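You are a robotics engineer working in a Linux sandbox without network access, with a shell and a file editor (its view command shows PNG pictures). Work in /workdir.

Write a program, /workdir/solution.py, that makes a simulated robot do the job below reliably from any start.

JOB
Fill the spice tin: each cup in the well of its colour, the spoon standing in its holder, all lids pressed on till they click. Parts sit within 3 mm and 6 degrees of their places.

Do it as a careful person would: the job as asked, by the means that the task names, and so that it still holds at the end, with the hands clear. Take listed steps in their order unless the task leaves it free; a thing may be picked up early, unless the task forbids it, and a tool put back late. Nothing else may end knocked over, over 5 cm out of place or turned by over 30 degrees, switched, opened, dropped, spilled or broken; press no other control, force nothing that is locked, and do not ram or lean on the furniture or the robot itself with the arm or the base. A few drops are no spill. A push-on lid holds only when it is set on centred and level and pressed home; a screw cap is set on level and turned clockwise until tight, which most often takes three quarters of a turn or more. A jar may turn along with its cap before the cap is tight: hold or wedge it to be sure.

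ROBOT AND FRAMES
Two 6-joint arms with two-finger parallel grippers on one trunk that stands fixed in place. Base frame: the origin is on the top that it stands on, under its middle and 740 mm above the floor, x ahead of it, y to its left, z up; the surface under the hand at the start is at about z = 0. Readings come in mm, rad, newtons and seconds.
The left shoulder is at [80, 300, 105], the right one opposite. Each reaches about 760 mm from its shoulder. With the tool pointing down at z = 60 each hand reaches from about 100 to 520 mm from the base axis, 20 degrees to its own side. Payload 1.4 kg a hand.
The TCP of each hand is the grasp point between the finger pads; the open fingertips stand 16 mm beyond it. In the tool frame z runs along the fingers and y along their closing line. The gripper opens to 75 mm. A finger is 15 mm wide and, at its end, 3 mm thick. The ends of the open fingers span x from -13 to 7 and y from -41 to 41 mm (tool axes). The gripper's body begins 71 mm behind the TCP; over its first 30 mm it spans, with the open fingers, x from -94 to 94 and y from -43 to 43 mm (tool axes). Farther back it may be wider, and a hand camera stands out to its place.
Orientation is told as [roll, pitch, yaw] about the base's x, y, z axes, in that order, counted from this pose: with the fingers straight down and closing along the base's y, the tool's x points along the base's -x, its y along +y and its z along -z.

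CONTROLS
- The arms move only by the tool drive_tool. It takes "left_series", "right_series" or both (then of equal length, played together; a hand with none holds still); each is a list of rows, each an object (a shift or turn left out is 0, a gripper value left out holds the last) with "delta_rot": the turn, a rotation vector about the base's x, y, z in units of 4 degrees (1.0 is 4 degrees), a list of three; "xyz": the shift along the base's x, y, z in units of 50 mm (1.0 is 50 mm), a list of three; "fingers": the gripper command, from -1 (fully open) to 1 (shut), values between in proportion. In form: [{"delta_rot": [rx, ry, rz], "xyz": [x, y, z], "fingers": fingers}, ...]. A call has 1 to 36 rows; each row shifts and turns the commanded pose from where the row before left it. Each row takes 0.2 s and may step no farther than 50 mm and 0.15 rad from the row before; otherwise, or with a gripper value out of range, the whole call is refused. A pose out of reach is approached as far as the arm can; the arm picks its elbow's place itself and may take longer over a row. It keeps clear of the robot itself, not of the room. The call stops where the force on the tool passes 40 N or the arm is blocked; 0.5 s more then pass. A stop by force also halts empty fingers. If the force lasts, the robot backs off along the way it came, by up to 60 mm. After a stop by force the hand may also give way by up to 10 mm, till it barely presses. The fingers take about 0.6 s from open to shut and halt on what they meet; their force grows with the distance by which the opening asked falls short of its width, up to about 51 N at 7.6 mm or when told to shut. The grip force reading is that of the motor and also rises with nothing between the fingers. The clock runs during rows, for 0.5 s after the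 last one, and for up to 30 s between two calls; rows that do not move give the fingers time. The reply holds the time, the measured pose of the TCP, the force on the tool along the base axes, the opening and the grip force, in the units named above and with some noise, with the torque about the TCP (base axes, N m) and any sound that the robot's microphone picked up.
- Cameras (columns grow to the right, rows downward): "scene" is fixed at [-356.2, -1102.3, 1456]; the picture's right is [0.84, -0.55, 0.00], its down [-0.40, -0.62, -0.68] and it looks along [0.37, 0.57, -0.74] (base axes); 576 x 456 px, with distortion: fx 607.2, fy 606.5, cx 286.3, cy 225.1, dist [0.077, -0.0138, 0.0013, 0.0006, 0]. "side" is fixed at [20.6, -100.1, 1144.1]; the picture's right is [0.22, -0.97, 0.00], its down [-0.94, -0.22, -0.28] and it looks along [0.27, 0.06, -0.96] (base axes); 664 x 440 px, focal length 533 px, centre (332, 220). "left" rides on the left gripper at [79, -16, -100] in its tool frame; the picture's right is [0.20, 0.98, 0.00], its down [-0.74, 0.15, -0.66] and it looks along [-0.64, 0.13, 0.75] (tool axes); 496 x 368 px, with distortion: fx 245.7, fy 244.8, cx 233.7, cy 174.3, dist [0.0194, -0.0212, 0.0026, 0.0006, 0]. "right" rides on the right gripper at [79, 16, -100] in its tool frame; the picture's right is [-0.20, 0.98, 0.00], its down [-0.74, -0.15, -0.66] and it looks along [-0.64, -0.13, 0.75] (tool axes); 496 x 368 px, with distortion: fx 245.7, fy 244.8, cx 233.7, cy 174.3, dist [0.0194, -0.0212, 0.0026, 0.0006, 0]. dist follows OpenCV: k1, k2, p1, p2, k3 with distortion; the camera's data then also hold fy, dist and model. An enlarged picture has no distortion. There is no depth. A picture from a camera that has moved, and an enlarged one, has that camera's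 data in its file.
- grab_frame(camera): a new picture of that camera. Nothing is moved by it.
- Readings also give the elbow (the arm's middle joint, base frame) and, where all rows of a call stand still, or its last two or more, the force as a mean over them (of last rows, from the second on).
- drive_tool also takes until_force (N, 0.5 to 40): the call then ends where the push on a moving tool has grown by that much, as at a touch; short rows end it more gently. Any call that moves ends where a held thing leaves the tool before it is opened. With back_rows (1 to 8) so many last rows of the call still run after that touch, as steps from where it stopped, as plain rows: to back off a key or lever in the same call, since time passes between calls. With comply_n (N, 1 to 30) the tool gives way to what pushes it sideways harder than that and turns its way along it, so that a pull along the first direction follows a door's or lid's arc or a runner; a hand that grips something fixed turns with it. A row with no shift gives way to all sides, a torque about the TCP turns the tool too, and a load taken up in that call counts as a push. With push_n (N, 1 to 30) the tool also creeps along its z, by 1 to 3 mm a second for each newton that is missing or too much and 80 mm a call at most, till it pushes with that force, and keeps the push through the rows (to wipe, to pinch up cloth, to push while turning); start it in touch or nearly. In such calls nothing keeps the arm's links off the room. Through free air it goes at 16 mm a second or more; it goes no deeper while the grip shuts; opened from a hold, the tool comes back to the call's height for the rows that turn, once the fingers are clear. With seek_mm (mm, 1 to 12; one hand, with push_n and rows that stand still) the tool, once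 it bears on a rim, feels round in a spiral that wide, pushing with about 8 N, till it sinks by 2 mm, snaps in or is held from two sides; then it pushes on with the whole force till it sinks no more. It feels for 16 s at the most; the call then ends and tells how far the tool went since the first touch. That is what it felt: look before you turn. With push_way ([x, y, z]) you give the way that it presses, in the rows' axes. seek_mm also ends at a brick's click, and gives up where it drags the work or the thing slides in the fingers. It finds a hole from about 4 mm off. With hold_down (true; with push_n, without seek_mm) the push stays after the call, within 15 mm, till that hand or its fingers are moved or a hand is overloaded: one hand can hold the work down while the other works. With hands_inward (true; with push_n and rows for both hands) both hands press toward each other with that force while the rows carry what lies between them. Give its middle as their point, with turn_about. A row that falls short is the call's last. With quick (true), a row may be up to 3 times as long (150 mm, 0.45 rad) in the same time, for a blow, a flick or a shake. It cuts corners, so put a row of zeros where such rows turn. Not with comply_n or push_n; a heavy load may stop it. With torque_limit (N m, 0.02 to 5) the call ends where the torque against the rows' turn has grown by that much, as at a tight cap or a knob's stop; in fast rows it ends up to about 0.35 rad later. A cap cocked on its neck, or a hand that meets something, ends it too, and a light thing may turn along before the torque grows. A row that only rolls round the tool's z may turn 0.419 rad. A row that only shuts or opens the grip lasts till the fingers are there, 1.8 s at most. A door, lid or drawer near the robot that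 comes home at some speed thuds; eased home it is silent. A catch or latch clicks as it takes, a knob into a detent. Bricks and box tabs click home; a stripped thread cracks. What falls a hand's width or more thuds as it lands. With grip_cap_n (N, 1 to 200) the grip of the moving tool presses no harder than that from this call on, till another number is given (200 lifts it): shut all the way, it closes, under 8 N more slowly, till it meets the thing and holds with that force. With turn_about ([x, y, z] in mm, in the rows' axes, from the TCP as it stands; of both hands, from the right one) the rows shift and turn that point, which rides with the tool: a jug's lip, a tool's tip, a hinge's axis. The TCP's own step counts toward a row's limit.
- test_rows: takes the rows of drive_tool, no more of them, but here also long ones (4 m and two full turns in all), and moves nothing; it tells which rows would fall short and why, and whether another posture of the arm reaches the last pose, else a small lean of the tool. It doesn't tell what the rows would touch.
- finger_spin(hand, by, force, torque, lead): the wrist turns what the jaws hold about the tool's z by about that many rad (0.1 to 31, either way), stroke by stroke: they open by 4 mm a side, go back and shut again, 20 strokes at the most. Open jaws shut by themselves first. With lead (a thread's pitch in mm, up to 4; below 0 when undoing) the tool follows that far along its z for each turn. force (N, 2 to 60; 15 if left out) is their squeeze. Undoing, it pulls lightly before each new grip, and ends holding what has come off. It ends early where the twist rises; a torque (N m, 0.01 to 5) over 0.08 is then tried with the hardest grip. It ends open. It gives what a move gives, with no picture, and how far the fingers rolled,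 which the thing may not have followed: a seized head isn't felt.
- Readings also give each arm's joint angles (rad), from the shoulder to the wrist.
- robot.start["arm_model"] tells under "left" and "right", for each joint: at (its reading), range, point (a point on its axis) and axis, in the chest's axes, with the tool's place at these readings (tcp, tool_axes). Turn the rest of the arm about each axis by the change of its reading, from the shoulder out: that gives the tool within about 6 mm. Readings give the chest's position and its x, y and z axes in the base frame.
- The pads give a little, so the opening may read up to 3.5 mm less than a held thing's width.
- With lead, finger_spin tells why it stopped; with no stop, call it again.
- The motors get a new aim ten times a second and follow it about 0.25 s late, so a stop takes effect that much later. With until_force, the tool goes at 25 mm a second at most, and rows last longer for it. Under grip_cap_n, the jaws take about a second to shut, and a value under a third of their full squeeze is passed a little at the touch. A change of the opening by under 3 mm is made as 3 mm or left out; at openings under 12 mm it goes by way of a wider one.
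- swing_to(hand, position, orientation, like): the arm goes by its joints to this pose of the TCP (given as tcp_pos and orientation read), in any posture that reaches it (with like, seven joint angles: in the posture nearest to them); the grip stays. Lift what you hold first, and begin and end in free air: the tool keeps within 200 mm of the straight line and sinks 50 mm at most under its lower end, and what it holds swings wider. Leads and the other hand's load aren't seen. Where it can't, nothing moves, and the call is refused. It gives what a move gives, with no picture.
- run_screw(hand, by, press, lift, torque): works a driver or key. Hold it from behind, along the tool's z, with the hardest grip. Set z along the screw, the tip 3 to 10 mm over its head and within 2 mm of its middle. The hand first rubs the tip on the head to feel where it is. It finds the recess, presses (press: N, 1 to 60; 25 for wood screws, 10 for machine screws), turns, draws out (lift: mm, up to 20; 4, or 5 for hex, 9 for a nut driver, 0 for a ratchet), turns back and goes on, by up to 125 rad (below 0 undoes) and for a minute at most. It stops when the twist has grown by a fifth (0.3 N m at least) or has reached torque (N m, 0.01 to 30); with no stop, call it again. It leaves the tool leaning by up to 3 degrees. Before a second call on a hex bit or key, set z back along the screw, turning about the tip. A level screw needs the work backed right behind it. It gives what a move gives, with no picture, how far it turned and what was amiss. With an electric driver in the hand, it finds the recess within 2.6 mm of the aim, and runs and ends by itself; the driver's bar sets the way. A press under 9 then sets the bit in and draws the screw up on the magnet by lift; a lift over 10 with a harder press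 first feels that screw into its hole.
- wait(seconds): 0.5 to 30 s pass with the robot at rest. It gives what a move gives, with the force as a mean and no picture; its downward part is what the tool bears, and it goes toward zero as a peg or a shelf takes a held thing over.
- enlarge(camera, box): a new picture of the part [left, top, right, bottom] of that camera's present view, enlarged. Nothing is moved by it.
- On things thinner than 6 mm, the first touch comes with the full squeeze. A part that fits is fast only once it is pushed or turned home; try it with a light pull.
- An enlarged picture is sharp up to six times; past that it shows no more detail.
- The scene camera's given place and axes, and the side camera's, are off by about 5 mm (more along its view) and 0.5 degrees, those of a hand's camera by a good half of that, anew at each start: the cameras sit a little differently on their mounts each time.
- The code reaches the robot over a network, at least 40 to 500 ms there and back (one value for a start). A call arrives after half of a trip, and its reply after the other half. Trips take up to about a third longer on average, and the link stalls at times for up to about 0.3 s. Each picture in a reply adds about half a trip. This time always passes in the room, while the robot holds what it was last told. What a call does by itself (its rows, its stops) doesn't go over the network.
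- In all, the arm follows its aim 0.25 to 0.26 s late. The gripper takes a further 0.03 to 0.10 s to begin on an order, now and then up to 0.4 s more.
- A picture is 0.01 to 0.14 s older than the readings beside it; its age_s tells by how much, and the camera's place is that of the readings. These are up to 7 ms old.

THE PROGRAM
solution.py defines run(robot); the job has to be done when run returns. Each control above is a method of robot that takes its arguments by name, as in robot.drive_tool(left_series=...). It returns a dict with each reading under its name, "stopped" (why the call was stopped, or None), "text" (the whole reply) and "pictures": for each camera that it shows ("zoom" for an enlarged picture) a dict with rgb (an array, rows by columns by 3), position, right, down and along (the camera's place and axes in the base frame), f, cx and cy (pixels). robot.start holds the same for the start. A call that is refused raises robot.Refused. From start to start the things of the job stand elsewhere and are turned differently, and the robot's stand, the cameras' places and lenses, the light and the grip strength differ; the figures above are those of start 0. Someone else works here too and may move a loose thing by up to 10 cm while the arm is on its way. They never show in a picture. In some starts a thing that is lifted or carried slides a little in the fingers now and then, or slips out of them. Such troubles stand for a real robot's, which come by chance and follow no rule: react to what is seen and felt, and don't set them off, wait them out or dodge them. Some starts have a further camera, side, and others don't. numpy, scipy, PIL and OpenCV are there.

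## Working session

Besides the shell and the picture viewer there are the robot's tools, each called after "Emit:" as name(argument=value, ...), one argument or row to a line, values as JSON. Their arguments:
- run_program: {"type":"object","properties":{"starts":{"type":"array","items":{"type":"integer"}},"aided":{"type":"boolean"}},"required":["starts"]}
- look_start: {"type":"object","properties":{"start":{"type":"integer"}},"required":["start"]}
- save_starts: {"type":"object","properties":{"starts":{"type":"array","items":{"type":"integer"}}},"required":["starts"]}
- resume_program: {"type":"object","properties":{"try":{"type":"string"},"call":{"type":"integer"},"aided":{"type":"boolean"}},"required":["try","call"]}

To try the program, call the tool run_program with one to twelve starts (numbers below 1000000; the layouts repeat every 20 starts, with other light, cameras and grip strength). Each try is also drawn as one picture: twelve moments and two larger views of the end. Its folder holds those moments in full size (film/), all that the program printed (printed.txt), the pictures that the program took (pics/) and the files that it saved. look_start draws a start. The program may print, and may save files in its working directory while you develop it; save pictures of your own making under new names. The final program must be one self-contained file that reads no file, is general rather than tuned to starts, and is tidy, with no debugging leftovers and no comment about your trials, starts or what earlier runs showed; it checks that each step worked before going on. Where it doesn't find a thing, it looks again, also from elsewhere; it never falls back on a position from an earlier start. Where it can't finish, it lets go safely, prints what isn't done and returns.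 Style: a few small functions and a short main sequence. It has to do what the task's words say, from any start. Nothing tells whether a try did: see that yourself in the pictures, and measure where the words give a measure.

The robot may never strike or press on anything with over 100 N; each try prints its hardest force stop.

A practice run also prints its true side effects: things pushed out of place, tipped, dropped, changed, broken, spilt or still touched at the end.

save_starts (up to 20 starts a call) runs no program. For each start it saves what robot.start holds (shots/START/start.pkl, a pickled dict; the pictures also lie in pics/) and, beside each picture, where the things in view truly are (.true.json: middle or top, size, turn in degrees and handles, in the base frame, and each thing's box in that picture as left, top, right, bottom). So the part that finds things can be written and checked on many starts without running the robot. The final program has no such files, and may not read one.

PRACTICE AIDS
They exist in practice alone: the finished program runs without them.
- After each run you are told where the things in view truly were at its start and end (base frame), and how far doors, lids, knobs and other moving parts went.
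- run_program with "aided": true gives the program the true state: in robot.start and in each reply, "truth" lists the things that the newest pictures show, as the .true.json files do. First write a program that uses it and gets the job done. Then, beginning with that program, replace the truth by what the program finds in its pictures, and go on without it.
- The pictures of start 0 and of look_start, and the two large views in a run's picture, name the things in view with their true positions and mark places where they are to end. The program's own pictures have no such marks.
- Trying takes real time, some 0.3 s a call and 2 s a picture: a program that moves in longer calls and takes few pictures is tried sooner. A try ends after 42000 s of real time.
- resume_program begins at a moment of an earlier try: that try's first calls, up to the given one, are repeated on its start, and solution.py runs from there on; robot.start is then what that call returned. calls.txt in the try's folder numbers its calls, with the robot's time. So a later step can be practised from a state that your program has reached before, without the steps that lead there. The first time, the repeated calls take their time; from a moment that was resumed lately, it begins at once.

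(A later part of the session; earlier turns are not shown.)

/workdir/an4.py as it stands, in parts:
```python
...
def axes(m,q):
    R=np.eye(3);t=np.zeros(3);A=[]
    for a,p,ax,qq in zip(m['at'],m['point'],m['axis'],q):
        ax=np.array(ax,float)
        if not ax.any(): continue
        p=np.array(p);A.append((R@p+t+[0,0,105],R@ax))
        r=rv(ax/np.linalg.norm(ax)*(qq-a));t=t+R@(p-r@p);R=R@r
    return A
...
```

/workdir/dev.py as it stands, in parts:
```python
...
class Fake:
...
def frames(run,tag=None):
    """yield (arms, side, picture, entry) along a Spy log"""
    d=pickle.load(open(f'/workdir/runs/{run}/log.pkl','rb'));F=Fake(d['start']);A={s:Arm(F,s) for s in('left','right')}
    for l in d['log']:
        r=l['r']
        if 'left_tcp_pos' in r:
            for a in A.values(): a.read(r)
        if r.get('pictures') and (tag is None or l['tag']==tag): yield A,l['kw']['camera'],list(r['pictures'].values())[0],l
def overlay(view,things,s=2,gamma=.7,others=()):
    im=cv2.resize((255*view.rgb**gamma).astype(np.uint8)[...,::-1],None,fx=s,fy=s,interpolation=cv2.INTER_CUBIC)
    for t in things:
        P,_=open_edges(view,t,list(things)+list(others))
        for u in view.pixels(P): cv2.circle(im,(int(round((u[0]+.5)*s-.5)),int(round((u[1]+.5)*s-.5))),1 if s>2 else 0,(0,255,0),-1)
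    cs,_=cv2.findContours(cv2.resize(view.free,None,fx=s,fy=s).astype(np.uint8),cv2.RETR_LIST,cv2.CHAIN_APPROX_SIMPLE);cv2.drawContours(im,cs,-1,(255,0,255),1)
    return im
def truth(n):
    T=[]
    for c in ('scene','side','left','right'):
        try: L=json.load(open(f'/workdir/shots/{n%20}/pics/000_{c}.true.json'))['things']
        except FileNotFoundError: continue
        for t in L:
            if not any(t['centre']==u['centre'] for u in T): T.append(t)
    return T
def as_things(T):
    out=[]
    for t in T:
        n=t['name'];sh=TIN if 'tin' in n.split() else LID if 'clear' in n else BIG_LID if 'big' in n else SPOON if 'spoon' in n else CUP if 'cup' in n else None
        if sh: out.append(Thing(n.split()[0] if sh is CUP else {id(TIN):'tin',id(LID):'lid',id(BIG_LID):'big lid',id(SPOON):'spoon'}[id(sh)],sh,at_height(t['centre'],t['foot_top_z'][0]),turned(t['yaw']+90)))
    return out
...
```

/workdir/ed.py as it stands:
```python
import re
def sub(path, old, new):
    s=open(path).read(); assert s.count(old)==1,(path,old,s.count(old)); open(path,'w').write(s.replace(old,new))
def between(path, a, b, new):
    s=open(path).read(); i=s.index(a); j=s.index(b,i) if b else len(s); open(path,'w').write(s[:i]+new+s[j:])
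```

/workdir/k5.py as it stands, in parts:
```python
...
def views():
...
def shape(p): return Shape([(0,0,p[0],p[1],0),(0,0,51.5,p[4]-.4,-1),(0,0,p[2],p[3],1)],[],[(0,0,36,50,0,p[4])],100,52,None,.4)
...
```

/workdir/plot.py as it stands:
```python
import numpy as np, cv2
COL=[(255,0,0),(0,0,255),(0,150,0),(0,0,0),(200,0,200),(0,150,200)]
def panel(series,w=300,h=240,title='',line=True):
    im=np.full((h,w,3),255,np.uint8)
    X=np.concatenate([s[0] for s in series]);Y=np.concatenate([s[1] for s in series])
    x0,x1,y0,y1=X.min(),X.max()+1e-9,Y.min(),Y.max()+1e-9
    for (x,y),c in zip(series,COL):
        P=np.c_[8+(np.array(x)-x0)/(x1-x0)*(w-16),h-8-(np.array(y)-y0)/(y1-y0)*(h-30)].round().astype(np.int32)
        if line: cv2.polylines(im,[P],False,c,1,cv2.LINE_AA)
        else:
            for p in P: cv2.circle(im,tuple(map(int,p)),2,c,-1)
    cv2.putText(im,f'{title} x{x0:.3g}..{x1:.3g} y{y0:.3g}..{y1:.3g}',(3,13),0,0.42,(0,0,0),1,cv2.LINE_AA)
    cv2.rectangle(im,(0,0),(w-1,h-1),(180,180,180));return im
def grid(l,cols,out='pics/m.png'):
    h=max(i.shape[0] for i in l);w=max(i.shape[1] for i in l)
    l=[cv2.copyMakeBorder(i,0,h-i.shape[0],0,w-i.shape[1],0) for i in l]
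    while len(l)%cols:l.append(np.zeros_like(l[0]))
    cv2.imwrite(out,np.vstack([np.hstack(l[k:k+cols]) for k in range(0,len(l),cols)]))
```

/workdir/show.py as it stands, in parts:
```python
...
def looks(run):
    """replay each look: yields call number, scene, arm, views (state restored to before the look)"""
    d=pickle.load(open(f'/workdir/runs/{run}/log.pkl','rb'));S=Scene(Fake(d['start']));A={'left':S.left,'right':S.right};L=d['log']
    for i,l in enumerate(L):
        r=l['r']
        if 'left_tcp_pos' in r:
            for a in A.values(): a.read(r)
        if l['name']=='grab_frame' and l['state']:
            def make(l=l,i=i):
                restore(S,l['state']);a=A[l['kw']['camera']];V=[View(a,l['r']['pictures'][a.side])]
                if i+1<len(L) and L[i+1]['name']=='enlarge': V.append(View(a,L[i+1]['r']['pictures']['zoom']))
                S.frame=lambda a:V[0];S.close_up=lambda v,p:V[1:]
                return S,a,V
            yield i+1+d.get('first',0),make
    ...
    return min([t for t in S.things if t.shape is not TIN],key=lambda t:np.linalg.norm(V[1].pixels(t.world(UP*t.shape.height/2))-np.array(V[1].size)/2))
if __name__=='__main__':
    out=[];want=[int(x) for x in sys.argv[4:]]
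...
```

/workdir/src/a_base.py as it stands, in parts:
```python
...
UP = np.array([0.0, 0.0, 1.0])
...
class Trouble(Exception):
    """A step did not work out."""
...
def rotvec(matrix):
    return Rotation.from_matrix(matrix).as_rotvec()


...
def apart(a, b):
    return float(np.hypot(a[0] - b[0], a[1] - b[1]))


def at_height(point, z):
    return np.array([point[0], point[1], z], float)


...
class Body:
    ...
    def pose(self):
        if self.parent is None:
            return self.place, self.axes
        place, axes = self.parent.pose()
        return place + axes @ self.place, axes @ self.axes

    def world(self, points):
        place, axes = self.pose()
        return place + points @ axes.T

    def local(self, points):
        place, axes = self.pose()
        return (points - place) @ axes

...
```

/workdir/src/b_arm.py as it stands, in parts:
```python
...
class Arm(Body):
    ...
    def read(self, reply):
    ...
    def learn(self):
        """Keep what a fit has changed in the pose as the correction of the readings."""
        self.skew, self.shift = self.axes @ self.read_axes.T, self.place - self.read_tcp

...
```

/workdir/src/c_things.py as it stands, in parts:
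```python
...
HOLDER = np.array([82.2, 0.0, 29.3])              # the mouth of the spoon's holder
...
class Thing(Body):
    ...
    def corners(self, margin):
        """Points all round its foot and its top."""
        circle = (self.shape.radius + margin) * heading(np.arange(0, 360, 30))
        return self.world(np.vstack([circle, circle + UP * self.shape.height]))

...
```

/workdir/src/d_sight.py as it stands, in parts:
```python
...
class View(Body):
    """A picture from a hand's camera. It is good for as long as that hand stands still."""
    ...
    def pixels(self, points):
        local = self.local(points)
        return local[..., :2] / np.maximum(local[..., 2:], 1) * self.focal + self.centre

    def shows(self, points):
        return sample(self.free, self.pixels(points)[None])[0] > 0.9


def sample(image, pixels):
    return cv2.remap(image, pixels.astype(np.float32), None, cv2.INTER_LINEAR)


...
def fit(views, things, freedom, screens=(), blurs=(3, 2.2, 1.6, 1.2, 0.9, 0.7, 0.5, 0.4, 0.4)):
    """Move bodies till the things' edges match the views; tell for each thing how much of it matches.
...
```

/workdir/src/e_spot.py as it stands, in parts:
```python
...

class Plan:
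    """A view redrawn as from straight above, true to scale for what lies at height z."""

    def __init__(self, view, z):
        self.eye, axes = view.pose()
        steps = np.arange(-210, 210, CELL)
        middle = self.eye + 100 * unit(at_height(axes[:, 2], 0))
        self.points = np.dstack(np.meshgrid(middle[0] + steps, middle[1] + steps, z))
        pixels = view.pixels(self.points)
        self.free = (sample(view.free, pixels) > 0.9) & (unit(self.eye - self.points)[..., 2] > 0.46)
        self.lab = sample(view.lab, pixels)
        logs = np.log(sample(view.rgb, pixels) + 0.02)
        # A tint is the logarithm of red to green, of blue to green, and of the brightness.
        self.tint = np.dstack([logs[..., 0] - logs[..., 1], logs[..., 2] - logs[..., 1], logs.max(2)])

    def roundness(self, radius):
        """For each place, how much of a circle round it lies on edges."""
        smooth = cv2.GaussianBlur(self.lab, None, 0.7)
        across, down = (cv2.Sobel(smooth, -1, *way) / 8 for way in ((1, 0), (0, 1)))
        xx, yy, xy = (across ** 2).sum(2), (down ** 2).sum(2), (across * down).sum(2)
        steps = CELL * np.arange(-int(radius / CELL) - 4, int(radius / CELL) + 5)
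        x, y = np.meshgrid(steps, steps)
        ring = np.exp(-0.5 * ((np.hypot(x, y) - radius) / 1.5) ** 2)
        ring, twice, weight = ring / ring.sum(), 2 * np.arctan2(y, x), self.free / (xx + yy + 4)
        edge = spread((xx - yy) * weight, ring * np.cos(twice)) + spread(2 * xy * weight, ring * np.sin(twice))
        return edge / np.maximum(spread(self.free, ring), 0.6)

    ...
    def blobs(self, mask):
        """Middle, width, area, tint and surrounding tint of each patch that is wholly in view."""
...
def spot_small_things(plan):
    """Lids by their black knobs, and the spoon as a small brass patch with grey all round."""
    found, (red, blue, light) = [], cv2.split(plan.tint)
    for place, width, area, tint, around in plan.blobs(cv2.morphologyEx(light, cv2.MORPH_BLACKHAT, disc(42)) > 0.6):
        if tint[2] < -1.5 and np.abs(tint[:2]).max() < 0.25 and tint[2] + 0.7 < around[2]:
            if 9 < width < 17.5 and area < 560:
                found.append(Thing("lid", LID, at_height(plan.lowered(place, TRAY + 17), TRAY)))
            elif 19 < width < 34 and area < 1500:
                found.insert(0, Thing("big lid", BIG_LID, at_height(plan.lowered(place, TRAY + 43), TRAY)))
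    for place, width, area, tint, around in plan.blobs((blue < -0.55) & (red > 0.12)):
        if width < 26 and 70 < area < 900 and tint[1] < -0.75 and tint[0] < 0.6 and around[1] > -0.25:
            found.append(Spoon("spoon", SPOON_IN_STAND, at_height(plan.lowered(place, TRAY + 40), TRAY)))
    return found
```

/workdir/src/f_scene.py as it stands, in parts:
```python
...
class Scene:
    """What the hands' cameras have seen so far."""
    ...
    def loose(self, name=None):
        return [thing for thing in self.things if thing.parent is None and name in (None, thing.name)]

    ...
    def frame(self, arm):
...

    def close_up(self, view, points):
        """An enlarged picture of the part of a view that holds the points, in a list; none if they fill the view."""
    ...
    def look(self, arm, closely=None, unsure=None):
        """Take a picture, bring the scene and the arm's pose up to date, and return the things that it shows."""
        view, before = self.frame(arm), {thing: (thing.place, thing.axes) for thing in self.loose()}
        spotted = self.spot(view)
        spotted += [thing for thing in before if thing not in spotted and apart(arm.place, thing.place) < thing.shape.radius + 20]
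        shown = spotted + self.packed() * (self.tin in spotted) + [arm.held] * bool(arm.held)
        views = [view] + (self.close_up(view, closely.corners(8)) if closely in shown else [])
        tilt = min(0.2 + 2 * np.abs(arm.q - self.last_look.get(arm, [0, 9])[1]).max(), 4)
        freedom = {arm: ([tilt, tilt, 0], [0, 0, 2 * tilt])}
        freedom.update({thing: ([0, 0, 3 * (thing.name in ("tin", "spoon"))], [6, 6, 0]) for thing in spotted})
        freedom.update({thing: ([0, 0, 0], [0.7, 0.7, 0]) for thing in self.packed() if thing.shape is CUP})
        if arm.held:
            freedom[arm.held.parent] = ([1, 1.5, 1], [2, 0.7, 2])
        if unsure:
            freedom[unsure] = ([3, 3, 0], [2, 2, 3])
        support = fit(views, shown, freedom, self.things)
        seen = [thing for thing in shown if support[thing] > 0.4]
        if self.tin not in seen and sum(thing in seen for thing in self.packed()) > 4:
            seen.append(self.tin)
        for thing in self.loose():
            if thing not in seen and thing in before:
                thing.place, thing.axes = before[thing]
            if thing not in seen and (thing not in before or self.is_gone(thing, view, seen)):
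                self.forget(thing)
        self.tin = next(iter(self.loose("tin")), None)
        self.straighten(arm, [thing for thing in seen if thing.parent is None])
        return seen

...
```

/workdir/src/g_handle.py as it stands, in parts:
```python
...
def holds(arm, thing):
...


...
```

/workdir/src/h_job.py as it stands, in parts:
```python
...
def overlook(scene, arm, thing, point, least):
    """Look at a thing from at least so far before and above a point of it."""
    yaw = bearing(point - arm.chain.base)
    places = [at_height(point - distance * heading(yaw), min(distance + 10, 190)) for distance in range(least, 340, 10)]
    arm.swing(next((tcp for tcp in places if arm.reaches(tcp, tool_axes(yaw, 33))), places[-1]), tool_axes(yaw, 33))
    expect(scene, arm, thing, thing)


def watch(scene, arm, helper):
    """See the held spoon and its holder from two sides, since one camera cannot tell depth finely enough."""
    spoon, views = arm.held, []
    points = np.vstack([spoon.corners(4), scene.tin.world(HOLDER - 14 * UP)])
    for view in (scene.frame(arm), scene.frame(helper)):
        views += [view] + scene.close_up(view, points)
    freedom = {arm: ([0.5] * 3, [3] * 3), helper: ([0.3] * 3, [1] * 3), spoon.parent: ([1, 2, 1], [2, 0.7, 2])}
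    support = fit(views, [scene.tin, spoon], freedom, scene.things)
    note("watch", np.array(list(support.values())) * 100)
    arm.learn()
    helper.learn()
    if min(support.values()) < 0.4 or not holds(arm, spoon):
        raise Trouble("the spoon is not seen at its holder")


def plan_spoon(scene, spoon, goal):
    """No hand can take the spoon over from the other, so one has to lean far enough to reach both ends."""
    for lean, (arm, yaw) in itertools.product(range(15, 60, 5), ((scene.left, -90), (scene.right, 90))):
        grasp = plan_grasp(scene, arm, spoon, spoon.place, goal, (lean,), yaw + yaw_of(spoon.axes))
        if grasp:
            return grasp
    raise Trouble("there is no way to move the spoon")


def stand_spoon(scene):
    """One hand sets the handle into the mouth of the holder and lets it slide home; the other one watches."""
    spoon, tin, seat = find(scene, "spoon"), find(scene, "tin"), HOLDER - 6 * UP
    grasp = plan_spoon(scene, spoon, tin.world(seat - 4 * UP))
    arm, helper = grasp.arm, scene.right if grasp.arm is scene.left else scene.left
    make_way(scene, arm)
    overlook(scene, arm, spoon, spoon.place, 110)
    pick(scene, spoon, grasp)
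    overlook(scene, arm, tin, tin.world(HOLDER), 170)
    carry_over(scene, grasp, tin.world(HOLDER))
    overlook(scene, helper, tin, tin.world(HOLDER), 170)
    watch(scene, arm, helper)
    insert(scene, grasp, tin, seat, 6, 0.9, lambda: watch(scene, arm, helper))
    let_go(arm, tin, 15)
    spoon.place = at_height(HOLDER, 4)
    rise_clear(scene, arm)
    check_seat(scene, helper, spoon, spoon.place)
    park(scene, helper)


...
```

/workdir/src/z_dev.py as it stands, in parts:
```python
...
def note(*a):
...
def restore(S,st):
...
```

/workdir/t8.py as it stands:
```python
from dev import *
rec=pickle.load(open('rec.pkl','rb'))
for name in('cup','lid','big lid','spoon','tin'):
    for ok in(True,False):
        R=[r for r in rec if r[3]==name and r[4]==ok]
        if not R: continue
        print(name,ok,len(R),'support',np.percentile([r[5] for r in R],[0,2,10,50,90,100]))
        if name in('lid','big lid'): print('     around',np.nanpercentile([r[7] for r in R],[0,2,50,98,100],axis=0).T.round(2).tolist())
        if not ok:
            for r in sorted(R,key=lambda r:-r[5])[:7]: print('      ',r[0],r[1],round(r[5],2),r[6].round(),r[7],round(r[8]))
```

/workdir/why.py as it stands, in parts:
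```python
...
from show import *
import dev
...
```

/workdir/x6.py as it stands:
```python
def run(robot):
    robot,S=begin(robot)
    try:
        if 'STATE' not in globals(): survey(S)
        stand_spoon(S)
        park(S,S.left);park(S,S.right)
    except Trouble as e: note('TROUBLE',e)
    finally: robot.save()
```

View /workdir/pics/m.jpg

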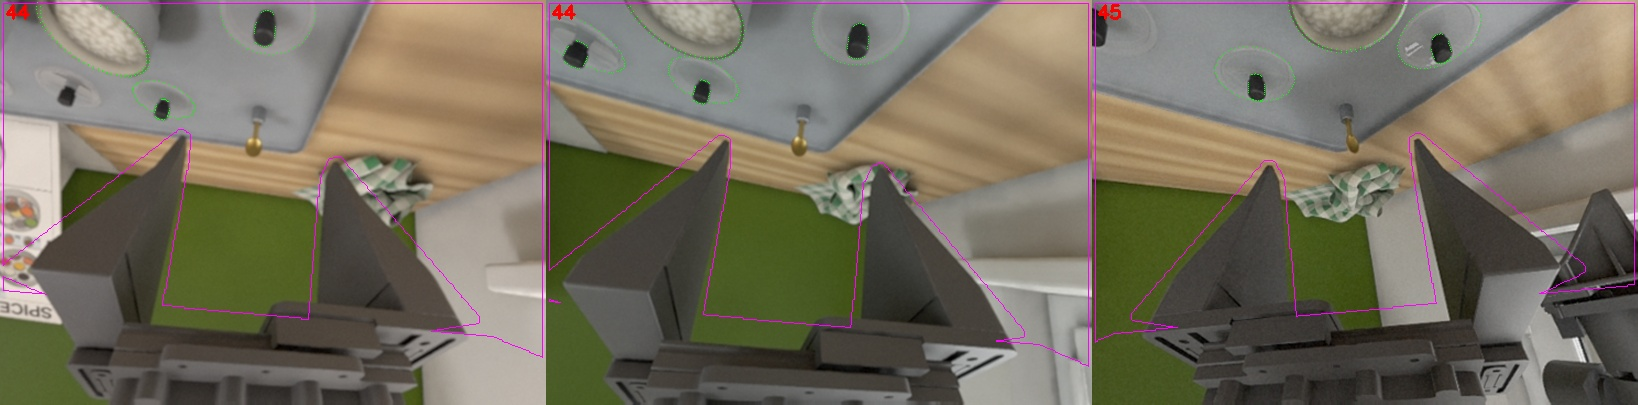

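```bash
cd /workdir && cat > tt.py <<'E'
from show import *
ims=[]
def do(v,sp,tag):
    c=v.pixels(sp.world(UP*35)).astype(int)
    if not(20<c[0]<476 and 20<c[1]<348) or not v.shows(sp.world(UP*35)[None])[0]: return
    rgb=cv2.getRectSubPix(v.rgb,(70,70),(float(c[0]),float(c[1])));L=np.log(rgb+.02);red,blue=L[...,0]-L[...,1],L[...,2]-L[...,1]
    y=-blue-0.8*red
    k=np.unravel_index(cv2.GaussianBlur(y,None,1.5).argmax(),y.shape);wood=(red>.17)&(blue<-.25)&(np.hypot(*(np.indices(y.shape)-np.array(k)[:,None,None]))>15)
    print(tag,'brass %.2f %.2f'%(red[k],blue[k]),'wood',np.percentile(np.c_[red[wood],blue[wood]],[2,50,98],axis=0).T.round(2).tolist() if wood.sum()>50 else '')
    ims.append(cv2.resize(np.hstack([(rgb[...,::-1]*255).astype(np.uint8),cv2.cvtColor((np.clip(y/1.2,0,1)*255).astype(np.uint8),cv2.COLOR_GRAY2BGR)]),None,fx=2,fy=2))
for run,c in(('020_start1',44),('020_start0',44),('020_start4',45)):
    for n,make in looks(run):
        if n==c: S,a,V=make();do(V[0],S.loose('spoon')[0],run)
for f in sorted(glob.glob('runs/008_start*')):
    n=int(f.split('start')[1]);sp=[t for t in as_things(truth(n)) if t.name=='spoon']
    for A,s,p,l in frames(f[5:],'survey'):
        if sp and s=='left': do(View(A[s],p),sp[0],n);break
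grid(ims,5,'pics/m.jpg')
E
python tt.py
```

```text
020_start1 brass 0.31 -0.94 wood [[0.21, 0.26, 0.3], [-0.49, -0.43, -0.31]]
020_start0 brass 0.24 -0.96 wood [[0.18, 0.21, 0.25], [-0.49, -0.42, -0.37]]
020_start4 brass -0.57 -0.48 wood [[0.18, 0.22, 0.3], [-0.94, -0.39, -0.3]]
0 brass 0.29 -0.94 wood [[0.17, 0.19, 0.23], [-0.7, -0.39, -0.3]]
1 brass 0.29 -0.84 wood 
10 brass 0.25 -0.89 wood [[0.17, 0.21, 0.25], [-0.42, -0.38, -0.3]]
19 brass 0.34 -1.10 wood 
2 brass 0.30 -1.00 wood [[0.17, 0.19, 0.24], [-0.72, -0.37, -0.29]]
4 brass 0.29 -0.86 wood [[0.18, 0.22, 0.28], [-0.45, -0.4, -0.26]]
6 brass 0.24 -0.81 wood [[0.17, 0.2, 0.25], [-0.41, -0.36, -0.26]]
7 brass 0.33 -1.07 wood [[0.19, 0.23, 0.28], [-0.59, -0.4, -0.27]]
9 brass 0.32 -0.90 wood [[0.18, 0.25, 0.29], [-0.49, -0.43, -0.28]]
```

View /workdir/pics/m.jpg

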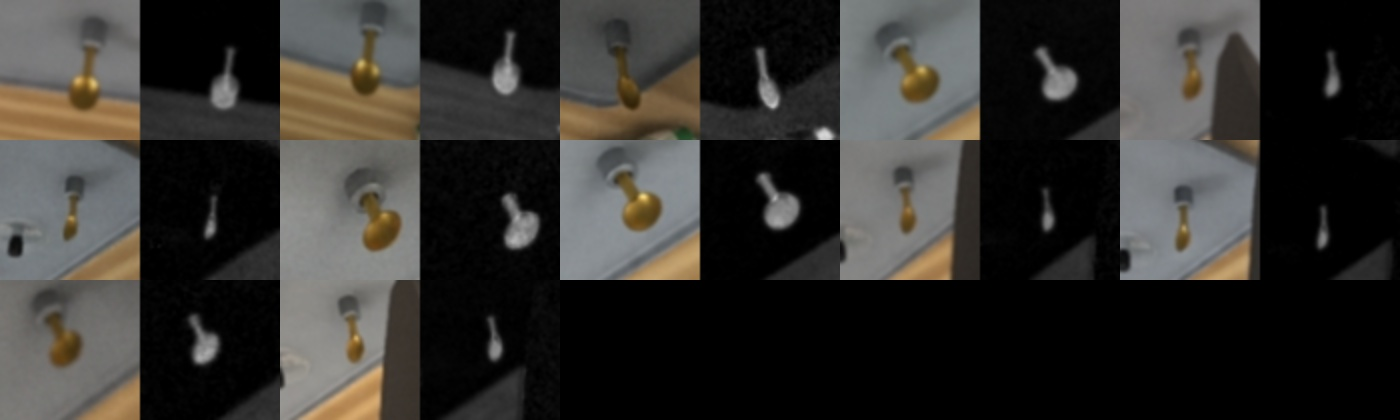

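```bash
cd /workdir && python - <<'E'
from ed import *
p='src/e_spot.py'
between(p,"    for place, width, area, tint, around in plan.blobs((blue","            found.append(Spoon",'''    for place, width, area, tint, around in plan.blobs((blue + 0.8 * red < -0.42) & (red > 0.12)):
        if width < 26 and 70 < area < 1100 and tint[1] > -1.25 and around[1] > -0.6:
''')
sub(p,"and the spoon as a small brass patch with grey all round.","and the spoon as a small patch that is yellower than wood.")
p='src/f_scene.py'
sub(p,'''        spotted += [thing for thing in before if thing not in spotted and apart(arm.place, thing.place) < thing.shape.radius + 20]
''','''        spotted += [thing for thing in before if thing not in spotted
                    and (thing is closely or apart(arm.place, thing.place) < thing.shape.radius + 20)]
''')
p='src/h_job.py'
sub(p,"min(distance + 10, 190))","np.clip(distance + 10, 145, 190))")
sub(p,"spoon.place, 110)","spoon.place, 50)")
E
python t7.py; python t8.py | grep -A4 "^spoon" | cut -c1-150; python why.py 1.1 020s1:44 020s0:44 020s4:45; ./build.sh x6.py
```

```text
spoon True 11 support [0.7  0.7  0.71 0.77 0.79 0.81]
tin True 27 support [0.69 0.69 0.71 0.78 0.81 0.83]
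020_start1 44 left [305. 271. 121.]
    urad 0.69[312, 169] lid 0.47[417, 171] lid 0.66[311, 262]
020_start0 44 left [340. 348. 117.]
    urad 0.83[344, 280] lid 0.57[447, 190] lid 0.50[446, 282] lid 0.71[342, 372]
020_start4 45 right [381. 123. 124.]
    lid 0.64[456, 114] lid 0.73[347, 201] urad 0.79[351, 111]
1208 solution.py
```

Emit:
run_program(
  starts=[1,4],
  aided=true,
)

```text
start 1: the program ran to its end; ended at 263 s after 174 calls; force stops 0; side effects: spice spoon is still touched; picture: runs/021_start1/film.png
truly, at the start (base frame, mm): round spice tin middle [345.0, -199.0, 25.0], turned -89.0 degrees; little brass spoon middle [412.0, 263.0, 30.0], turned -89.0 degrees; mustard cup middle [207.0, -16.0, 25.0], turned -89.0 degrees; masoor cup middle [206.0, 76.0, 25.0], turned -89.0 degrees; turmeric cup middle [205.0, 168.0, 25.0], turned -89.0 degrees; fennel cup middle [203.0, 260.0, 25.0], turned -89.0 degrees; cumin cup middle [311.0, -14.0, 25.0], turned -89.0 degrees; chilli cup middle [310.0, 78.0, 25.0], turned -89.0 degrees; urad cup middle [309.0, 170.0, 25.0], turned -89.0 degrees; clear cup lid middle [307.0, 262.0, 16.0], turned -89.0 degrees; clear cup lid middle [415.0, -13.0, 16.0], turned -89.0 degrees; clear cup lid middle [414.0, 79.0, 16.0], turned -89.0 degrees; clear cup lid middle [413.0, 171.0, 16.0], turned -89.0 degrees; clear cup lid middle [197.0, -387.0, 16.0], turned -92.0 degrees; clear cup lid middle [301.0, -391.0, 16.0], turned -92.0 degrees; clear cup lid middle [405.0, -394.0, 16.0], turned -92.0 degrees
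truly, at the end (base frame, mm): round spice tin middle [348.0, -200.0, 25.0], turned -91.0 degrees; little brass spoon middle [434.0, -203.0, 56.0], turned -32.0 degrees; mustard cup middle [208.0, -16.0, 25.0], turned -89.0 degrees; masoor cup middle [206.0, 76.0, 25.0], turned -89.0 degrees; turmeric cup middle [205.0, 168.0, 25.0], turned -89.0 degrees; fennel cup middle [204.0, 260.0, 25.0], turned -89.0 degrees; cumin cup middle [311.0, -14.0, 25.0], turned -89.0 degrees; chilli cup middle [310.0, 78.0, 25.0], turned -89.0 degrees; urad cup middle [309.0, 170.0, 25.0], turned -89.0 degrees; clear cup lid middle [307.0, 262.0, 16.0], turned -89.0 degrees; clear cup lid middle [415.0, -13.0, 16.0], turned -89.0 degrees; clear cup lid middle [414.0, 79.0, 16.0], turned -89.0 degrees; clear cup lid middle [372.0, 230.0, 16.0], turned -85.0 degrees; clear cup lid middle [197.0, -387.0, 16.0], turned -92.0 degrees; clear cup lid middle [301.0, -391.0, 16.0], turned -92.0 degrees; clear cup lid middle [405.0, -394.0, 16.0], turned -92.0 degrees
[23] mount [5.7, -0.0, 1.4] [1.1, -1.6, 1.0] [-0.0, -0.0, 0.4]
[42] mount [-1.0, -0.8, 0.4] [1.0, 0.5, 0.9] [-0.0, 0.0, 3.7]
[42] survey 17
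[50] over spoon [-1.8, -2.1, 15.5]
[54] over spoon [0.6, -0.6, 16.8]
[55] down [0.9, -2.2, -0.6]
[58] gripped 4.2 [-0.7, -0.0, -1.4] [0.3, -0.1, -0.3]
[60] lifted [-2.8, 0.6, -3.2] [-0.2, -0.3, 0.2]
[66] top [0.7, -1.3, 50.3] [-0.2, 1.2]
[73] watch [75.8, 51.7]
[82] settled [0.2, 0.8, 10.1]
[86] watch [77.9, 54.2]
[86] mouth [-5.1, 3.6, 8.7] [3.8, -1.9] TRUE [76.1, 3.7] z33 t2
[96] settled [0.5, -0.8, 14.4]
[100] watch [77.6, 65.5]
[100] mouth [0.2, -0.6, 16.6] [-3.0, 2.1] TRUE [80.0, 0.6] z39 t3
[105] watch [75.6, 65.1]
[105] sunk [0.5, -1.6, 6.1] [-4.1, 3.8] [0.6, -1.1, 7.4] TRUE [80.0, -1.0] z28 t4
[115] settled [-0.7, 1.2, 8.5]
[119] watch [76.1, 66.0]
[119] mouth [-2.2, 3.0, 6.7] [-0.2, -0.6] TRUE [80.0, 3.4] z30 t3
[127] settled [0.7, -0.1, 12.1]
[131] watch [77.4, 65.9]
[131] mouth [1.4, -1.0, 12.4] [-1.1, 0.2] TRUE [83.0, -0.6] z35 t3
[133] settled [0.6, -0.2, 12.4]
[137] watch [77.4, 66.8]
[137] mouth [0.5, 0.5, 12.3] [-0.4, -0.2] TRUE [83.0, 0.4] z35 t4
[142] watch [77.7, 66.4]
[142] sunk [4.1, -3.5, 6.7] [-1.8, 0.9] [2.0, -4.9, 2.7] TRUE [86.1, -2.5] z30 t3
[144] settled [-0.7, 0.1, 10.6]
[148] watch [77.5, 64.9]
[148] mouth [-2.6, 0.1, 10.5] [2.4, -0.8] TRUE [82.0, 0.4] z35 t6
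[152] settled [0.5, 0.2, 12.5]
[156] watch [78.1, 64.9]
[156] mouth [0.4, 1.0, 13.1] [-0.2, -0.2] TRUE [83.0, 1.4] z36 t5
[161] watch [76.7, 63.6]
[161] sunk [2.0, -1.4, 6.8] [-0.8, 0.3] [3.3, -3.9, 1.5] TRUE [85.0, -0.5] z30 t4
[165] settled [0.2, -0.3, 12.1]
[169] watch [77.9, 66.0]
[169] mouth [0.4, -0.3, 12.1] [-0.4, 0.0] TRUE [84.0, 0.5] z35 t5
[174] watch [76.8, 66.2]
[174] sunk [3.0, -2.8, 6.9] [-1.9, 1.0] [2.7, -4.6, 2.7] TRUE [85.0, -1.5] z30 t4
[174] TROUBLE the spoon does not go in

start 4: the program ran to its end; ended at 159 s after 106 calls; force stops 0; side effects: none; picture: runs/021_start4/film.png
truly, at the start (base frame, mm): round spice tin middle [361.0, -272.0, 25.0], turned -89.0 degrees; little brass spoon middle [447.0, 208.0, 30.0], turned -88.0 degrees; mustard cup middle [250.0, -76.0, 25.0], turned -88.0 degrees; masoor cup middle [246.0, 16.0, 25.0], turned -88.0 degrees; turmeric cup middle [242.0, 108.0, 25.0], turned -88.0 degrees; fennel cup middle [239.0, 200.0, 25.0], turned -88.0 degrees; cumin cup middle [354.0, -72.0, 25.0], turned -88.0 degrees; chilli cup middle [350.0, 20.0, 25.0], turned -88.0 degrees; urad cup middle [346.0, 112.0, 25.0], turned -88.0 degrees; clear cup lid middle [343.0, 204.0, 16.0], turned -88.0 degrees; clear cup lid middle [458.0, -68.0, 16.0], turned -88.0 degrees; clear cup lid middle [454.0, 24.0, 16.0], turned -88.0 degrees; clear cup lid middle [450.0, 116.0, 16.0], turned -88.0 degrees; clear cup lid middle [240.0, -447.0, 16.0], turned -89.0 degrees; clear cup lid middle [344.0, -445.0, 16.0], turned -89.0 degrees; clear cup lid middle [448.0, -442.0, 16.0], turned -89.0 degrees
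truly, at the end (base frame, mm): round spice tin middle [361.0, -272.0, 25.0], turned -89.0 degrees; little brass spoon middle [443.0, -270.0, 38.0], turned -175.0 degrees; mustard cup middle [250.0, -76.0, 25.0], turned -88.0 degrees; masoor cup middle [246.0, 16.0, 25.0], turned -88.0 degrees; turmeric cup middle [243.0, 108.0, 25.0], turned -88.0 degrees; fennel cup middle [239.0, 200.0, 25.0], turned -88.0 degrees; cumin cup middle [354.0, -72.0, 25.0], turned -88.0 degrees; chilli cup middle [350.0, 20.0, 25.0], turned -88.0 degrees; urad cup middle [347.0, 112.0, 25.0], turned -88.0 degrees; clear cup lid middle [343.0, 204.0, 16.0], turned -88.0 degrees; clear cup lid middle [458.0, -68.0, 16.0], turned -88.0 degrees; clear cup lid middle [454.0, 24.0, 16.0], turned -88.0 degrees; clear cup lid middle [450.0, 116.0, 16.0], turned -88.0 degrees; clear cup lid middle [240.0, -447.0, 16.0], turned -89.0 degrees; clear cup lid middle [344.0, -445.0, 16.0], turned -89.0 degrees; clear cup lid middle [448.0, -442.0, 16.0], turned -89.0 degrees
[23] mount [2.8, 3.5, -2.3] [1.1, -1.3, -2.3] [-0.0, -0.0, 2.9]
[42] mount [-1.7, -1.1, 4.3] [-0.7, -2.9, 0.3] [-0.0, 0.0, 1.7]
[42] survey 13
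[51] over spoon [-7.8, 1.6, 19.7]
[55] over spoon [3.6, -1.8, 8.1]
[59] over spoon [1.9, 0.2, 12.2]
[63] over spoon [-0.2, 0.2, 15.0]
[64] down [-0.9, 0.8, -3.0]
[67] gripped 4.6 [0.3, 0.2, -0.0] [-0.1, 0.3, 0.1]
[69] lifted [-0.6, 0.3, -0.4] [0.0, 0.3, -0.1]
[75] top [-2.7, -0.0, 43.6] [0.3, 0.1]
[82] watch [78.8, 61.9]
[85] settled [-0.2, -0.7, 12.1]
[89] watch [78.9, 58.1]
[89] mouth [-1.0, -0.4, 10.4] [1.0, -0.1] TRUE [81.0, -0.4] z36 t1
[93] settled [-0.6, -0.4, 11.4]
[97] watch [79.1, 58.8]
[97] mouth [-0.4, -0.5, 9.0] [0.9, 0.0] TRUE [82.0, 0.6] z37 t0
[102] watch [74.8, 52.9]
[102] sunk [-1.6, 0.0, -4.6] [4.2, 0.7] [0.7, -0.7, 2.4] TRUE [81.0, 0.6] z24 t1
[106] seated spoon True [-1.7, 1.3, -3.1] 8.4 TRUE [81.0, 0.6] z12 t1
[106] TROUBLE the spoon does not sit right
```

```bash
cd /workdir && cat > whyw.py <<'E'
from show import *
import dev
dev.note=lambda *a:None
def watches(run):
    d=pickle.load(open(f'/workdir/runs/{run}/log.pkl','rb'));S=Scene(Fake(d['start']));A={'left':S.left,'right':S.right};L=d['log']
    for i,l in enumerate(L):
        if 'left_tcp_pos' in l['r']:
            for a in A.values(): a.read(l['r'])
        if [x['name'] for x in L[i:i+4]]==['grab_frame']*2+['enlarge']*2:
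            def make(i=i):
                restore(S,L[i]['state']);a,h=A[L[i]['kw']['camera']],A[L[i+1]['kw']['camera']]
                S.frame=lambda x:View(x,L[i+(x is h)]['r']['pictures'][x.side]);S.close_up=lambda v,p:[View(v.parent,L[i+2+(v.parent is h)]['r']['pictures']['zoom'])]
                T=L[i]['r'].get('truth',[])+L[i+1]['r'].get('truth',[])
                return S,a,h,{t['name']:t for t in T}
            yield i+4+d.get('first',0),make
if __name__=='__main__':
  out=[];F=dev.fit
  def spy(views,things,*a,**k):
    s=F(views,things,*a,**k);spy.ims=[overlay(v,things,float(sys.argv[1]),others=S.things) for v in views[1::2]];spy.s=s;return s
  dev.fit=spy
  for arg in sys.argv[2:]:
    run,want=arg.split(':');run=run.replace('s','_start')
    for n,make in watches(run):
        if str(n) in want.split(','):
            S,a,h,T=make();watch(S,a,h);sp=a.held
            print(n,np.array(list(spy.s.values())),S.tin.local(sp.pose()[0]),np.degrees(sp.pose()[1][:2,2]),'pinch',sp.parent.place,np.degrees(rotvec(sp.parent.axes)),T.get('little brass spoon'))
            for im in spy.ims: cv2.putText(im,str(n),(5,18),0,.6,(0,0,255),2);out.append(im)
  grid(out,4,'pics/m.jpg')
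E
python whyw.py 0.9 021s1:73,169,174 021s4:97 | cut -c1-330
```

```text
73 [0.76 0.53] [79.52 -0.29 79.4 ] [0.73 0.  ] pinch [-4.22  0.82  2.88] [ 0.15  0.67 -0.09] {'name': 'little brass spoon', 'centre': [419.0, -195.0, 108.0], 'size': [15.0, 6.0, 53.0], 'yaw': -32.0, 'tilt': 3, 'foot_top_z': [81.0, 134.0]}
169 [0.78 0.66] [82.63 -0.32 35.37] [-0.37  0.01] pinch [-1.84 -1.61 -6.4 ] [0.52 2.74 2.14] {'name': 'little brass spoon', 'centre': [432.0, -201.0, 62.0], 'size': [15.0, 6.0, 53.0], 'yaw': -32.0, 'tilt': 5, 'foot_top_z': [35.0, 88.0]}
174 [0.77 0.66] [85.2  -2.77 30.2 ] [-1.93  1.03] pinch [-1.17 -1.71 -7.54] [0.27 2.29 2.55] {'name': 'little brass spoon', 'centre': [433.0, -203.0, 56.0], 'size': [15.0, 6.0, 53.0], 'yaw': -32.0, 'tilt': 4, 'foot_top_z': [30.0, 83.0]}
97 [0.79 0.59] [81.8  -0.47 32.32] [0.88 0.03] pinch [-0.63  0.16  9.79] [ 0.2   0.34 -0.42] {'name': 'little brass spoon', 'centre': [442.0, -270.0, 63.0], 'size': [15.0, 6.0, 53.0], 'yaw': -174.0, 'tilt': 0, 'foot_top_z': [37.0, 89.0]}
```

View /workdir/pics/m.jpg

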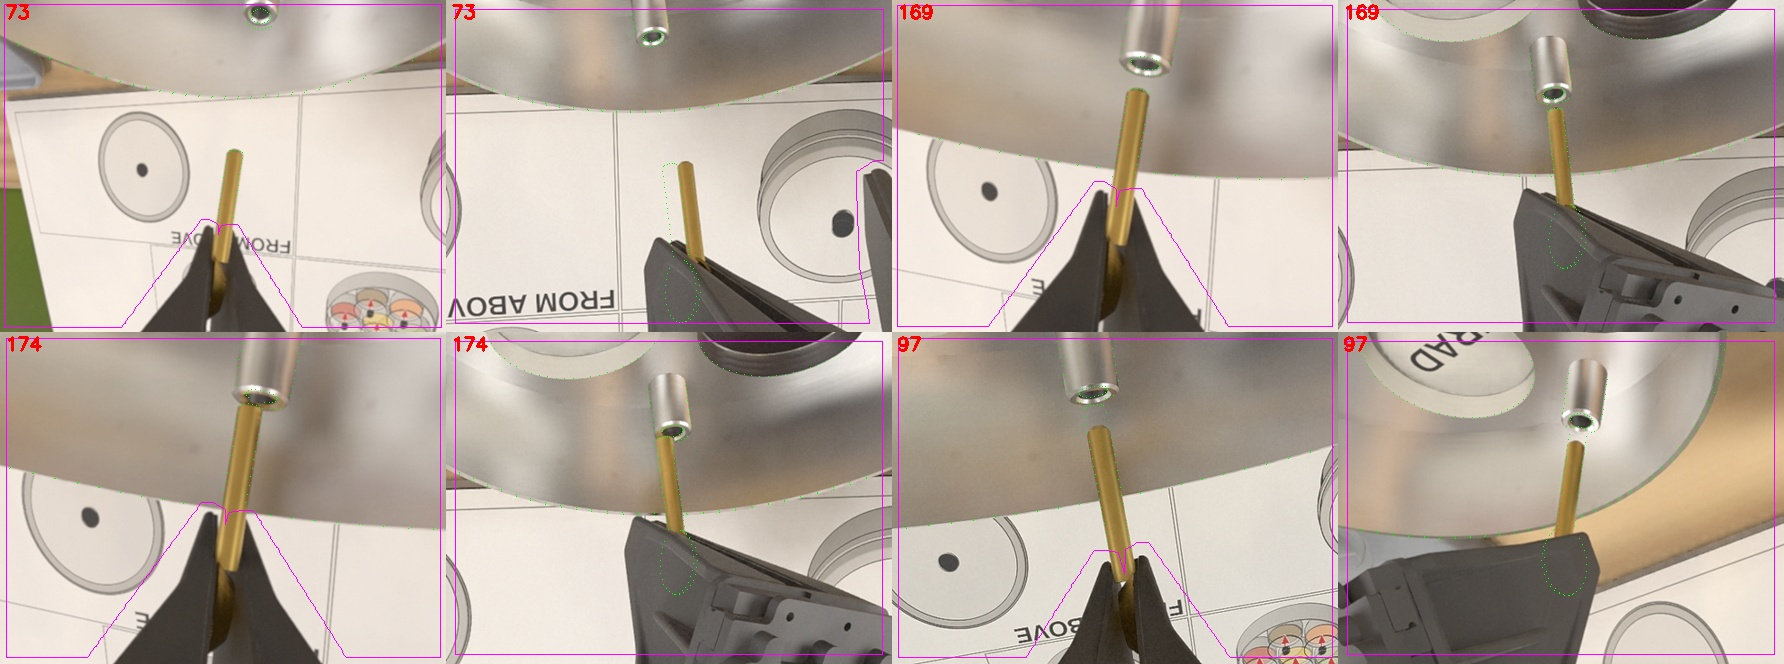

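```bash
cd /workdir && python - <<'E'
from ed import *
p='src/h_job.py'
between(p,"def watch(","def plan_spoon",'''def watch(scene, arm, helper):
    """See the held spoon and its holder from two sides, since one camera cannot tell depth finely enough."""
    spoon, views = arm.held, [scene.frame(arm), scene.frame(helper)]
    points = np.vstack([spoon.corners(4), scene.tin.world(HOLDER - 14 * UP)])
    close = [(scene.close_up(view, points) + [view])[0] for view in views]
    freedom = {arm: ([0.5] * 3, [2] * 3), helper: ([0.3] * 3, [1] * 3)}
    support = fit(views + close, [scene.tin], freedom, scene.things)
    arm.learn()
    helper.learn()
    for view in close:
        view.lab = 100 * np.dstack([np.clip(brassiness(tints(view.rgb)), 0.3, 0.6)] * 3)
    support.update(fit(close, [spoon], {spoon.parent: ([3] * 3, [4] * 3)}, [scene.tin], (8, 6, 4, 3, 2, 1, 1, 0.5)))
    note("watch", np.array(list(support.values())) * 100)
    if min(support.values()) < 0.35 or not holds(arm, spoon):
        raise Trouble("the spoon is not seen at its holder")


''')
sub(p,"at_height(HOLDER, 4)","at_height(HOLDER, 12)")
p='src/e_spot.py'
between(p,"        logs = np.log(","    def roundness",'''        self.tint = tints(sample(view.rgb, pixels))

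''')
sub(p,'''class Plan:''','''def tints(rgb):
    """For each pixel the logarithms of red to green, of blue to green, and of the brightness."""
    logs = np.log(rgb + 0.02)
    return np.dstack([logs[..., 0] - logs[..., 1], logs[..., 2] - logs[..., 1], logs.max(2)])


def brassiness(tint):
    """About 0.7 for brass, 0.2 for wood and 0 for steel."""
    return (-tint[..., 1] - 0.8 * tint[..., 0]) * (tint[..., 0] > 0.05)


class Plan:''')
sub(p,"plan.blobs((blue + 0.8 * red < -0.42) & (red > 0.12))","plan.blobs(brassiness(plan.tint) > 0.42)")
sub(p,"    found, (red, blue, light) = [], cv2.split(plan.tint)\n","    found, light = [], plan.tint[..., 2]\n")
sub('whyw.py',"for v in views[1::2]]","for v in views[-2:]]")
sub('whyw.py',"T.get('little brass spoon'))","[(S.tin.axes.T@(np.array(t['centre'])-T['round spice tin']['centre'])).round(1).tolist()[:2]+t['foot_top_z'][:1]+[t['tilt']] for t in T.values() if 'spoon' in t['name']])")
E
python whyw.py 0.9 021s1:73,86,100,137,169,174 021s4:82,97,102 | cut -c1-330; python - <<'E'
import cv2
im=cv2.imread('/workdir/pics/m.jpg');h=im.shape[0]//5;import numpy as np
cv2.imwrite('/workdir/pics/m.jpg',np.vstack([im[:h],im[3*h:4*h]]))
E
```

```text
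73 [0.55] [71.79  2.61 84.65] [-0.13  0.22] pinch [-1.83 -0.24 -6.73] [ 0.6  -0.12  0.51] [[74.0, 4.7, 81.0, 3]]
86 [0.57] [76.06  3.82 33.67] [0.81 0.16] pinch [-2.34 -0.56 -5.66] [ 0.76  1.66 -0.24] [[75.9, 5.8, 33.0, 2]]
100 [0.57] [81.85 -0.44 40.57] [-2.39  2.15] pinch [-2.23 -0.27 -5.44] [ 0.84  2.35 -0.29] [[80.0, 2.8, 39.0, 3]]
137 [0.59] [82.41  0.64 36.2 ] [ 0.86 -0.65] pinch [-1.71 -0.74 -5.89] [0.58 1.46 0.72] [[83.0, -0.2, 35.0, 4]]
169 [0.57] [82.5  -0.21 35.92] [ 0.57 -0.15] pinch [-2.52 -1.42 -6.51] [0.74 3.6  1.92] [[84.0, -0.2, 35.0, 5]]
174 [0.56] [84.72 -2.63 30.53] [-0.06  0.85] pinch [-1.93 -1.27 -7.28] [0.71 3.96 1.92] [[85.0, -2.2, 30.0, 4]]
82 [0.54] [77.91 -3.96 73.05] [ 0.2  -0.46] pinch [-3.5   0.28  7.19] [ 0.39  0.22 -0.54] [[77.0, -0.3, 73.0, 0]]
97 [0.54] [81.88 -0.48 37.75] [-0.18  0.35] pinch [-4.75  0.37  6.27] [ 0.39 -0.67 -0.75] [[81.0, 1.7, 37.0, 0]]
102 [0.47] [81.    0.23 20.34] [0.78 0.03] pinch [-0.31  0.04  7.67] [ 0.2   0.38 -0.34] [[81.0, 1.7, 24.0, 1]]
```

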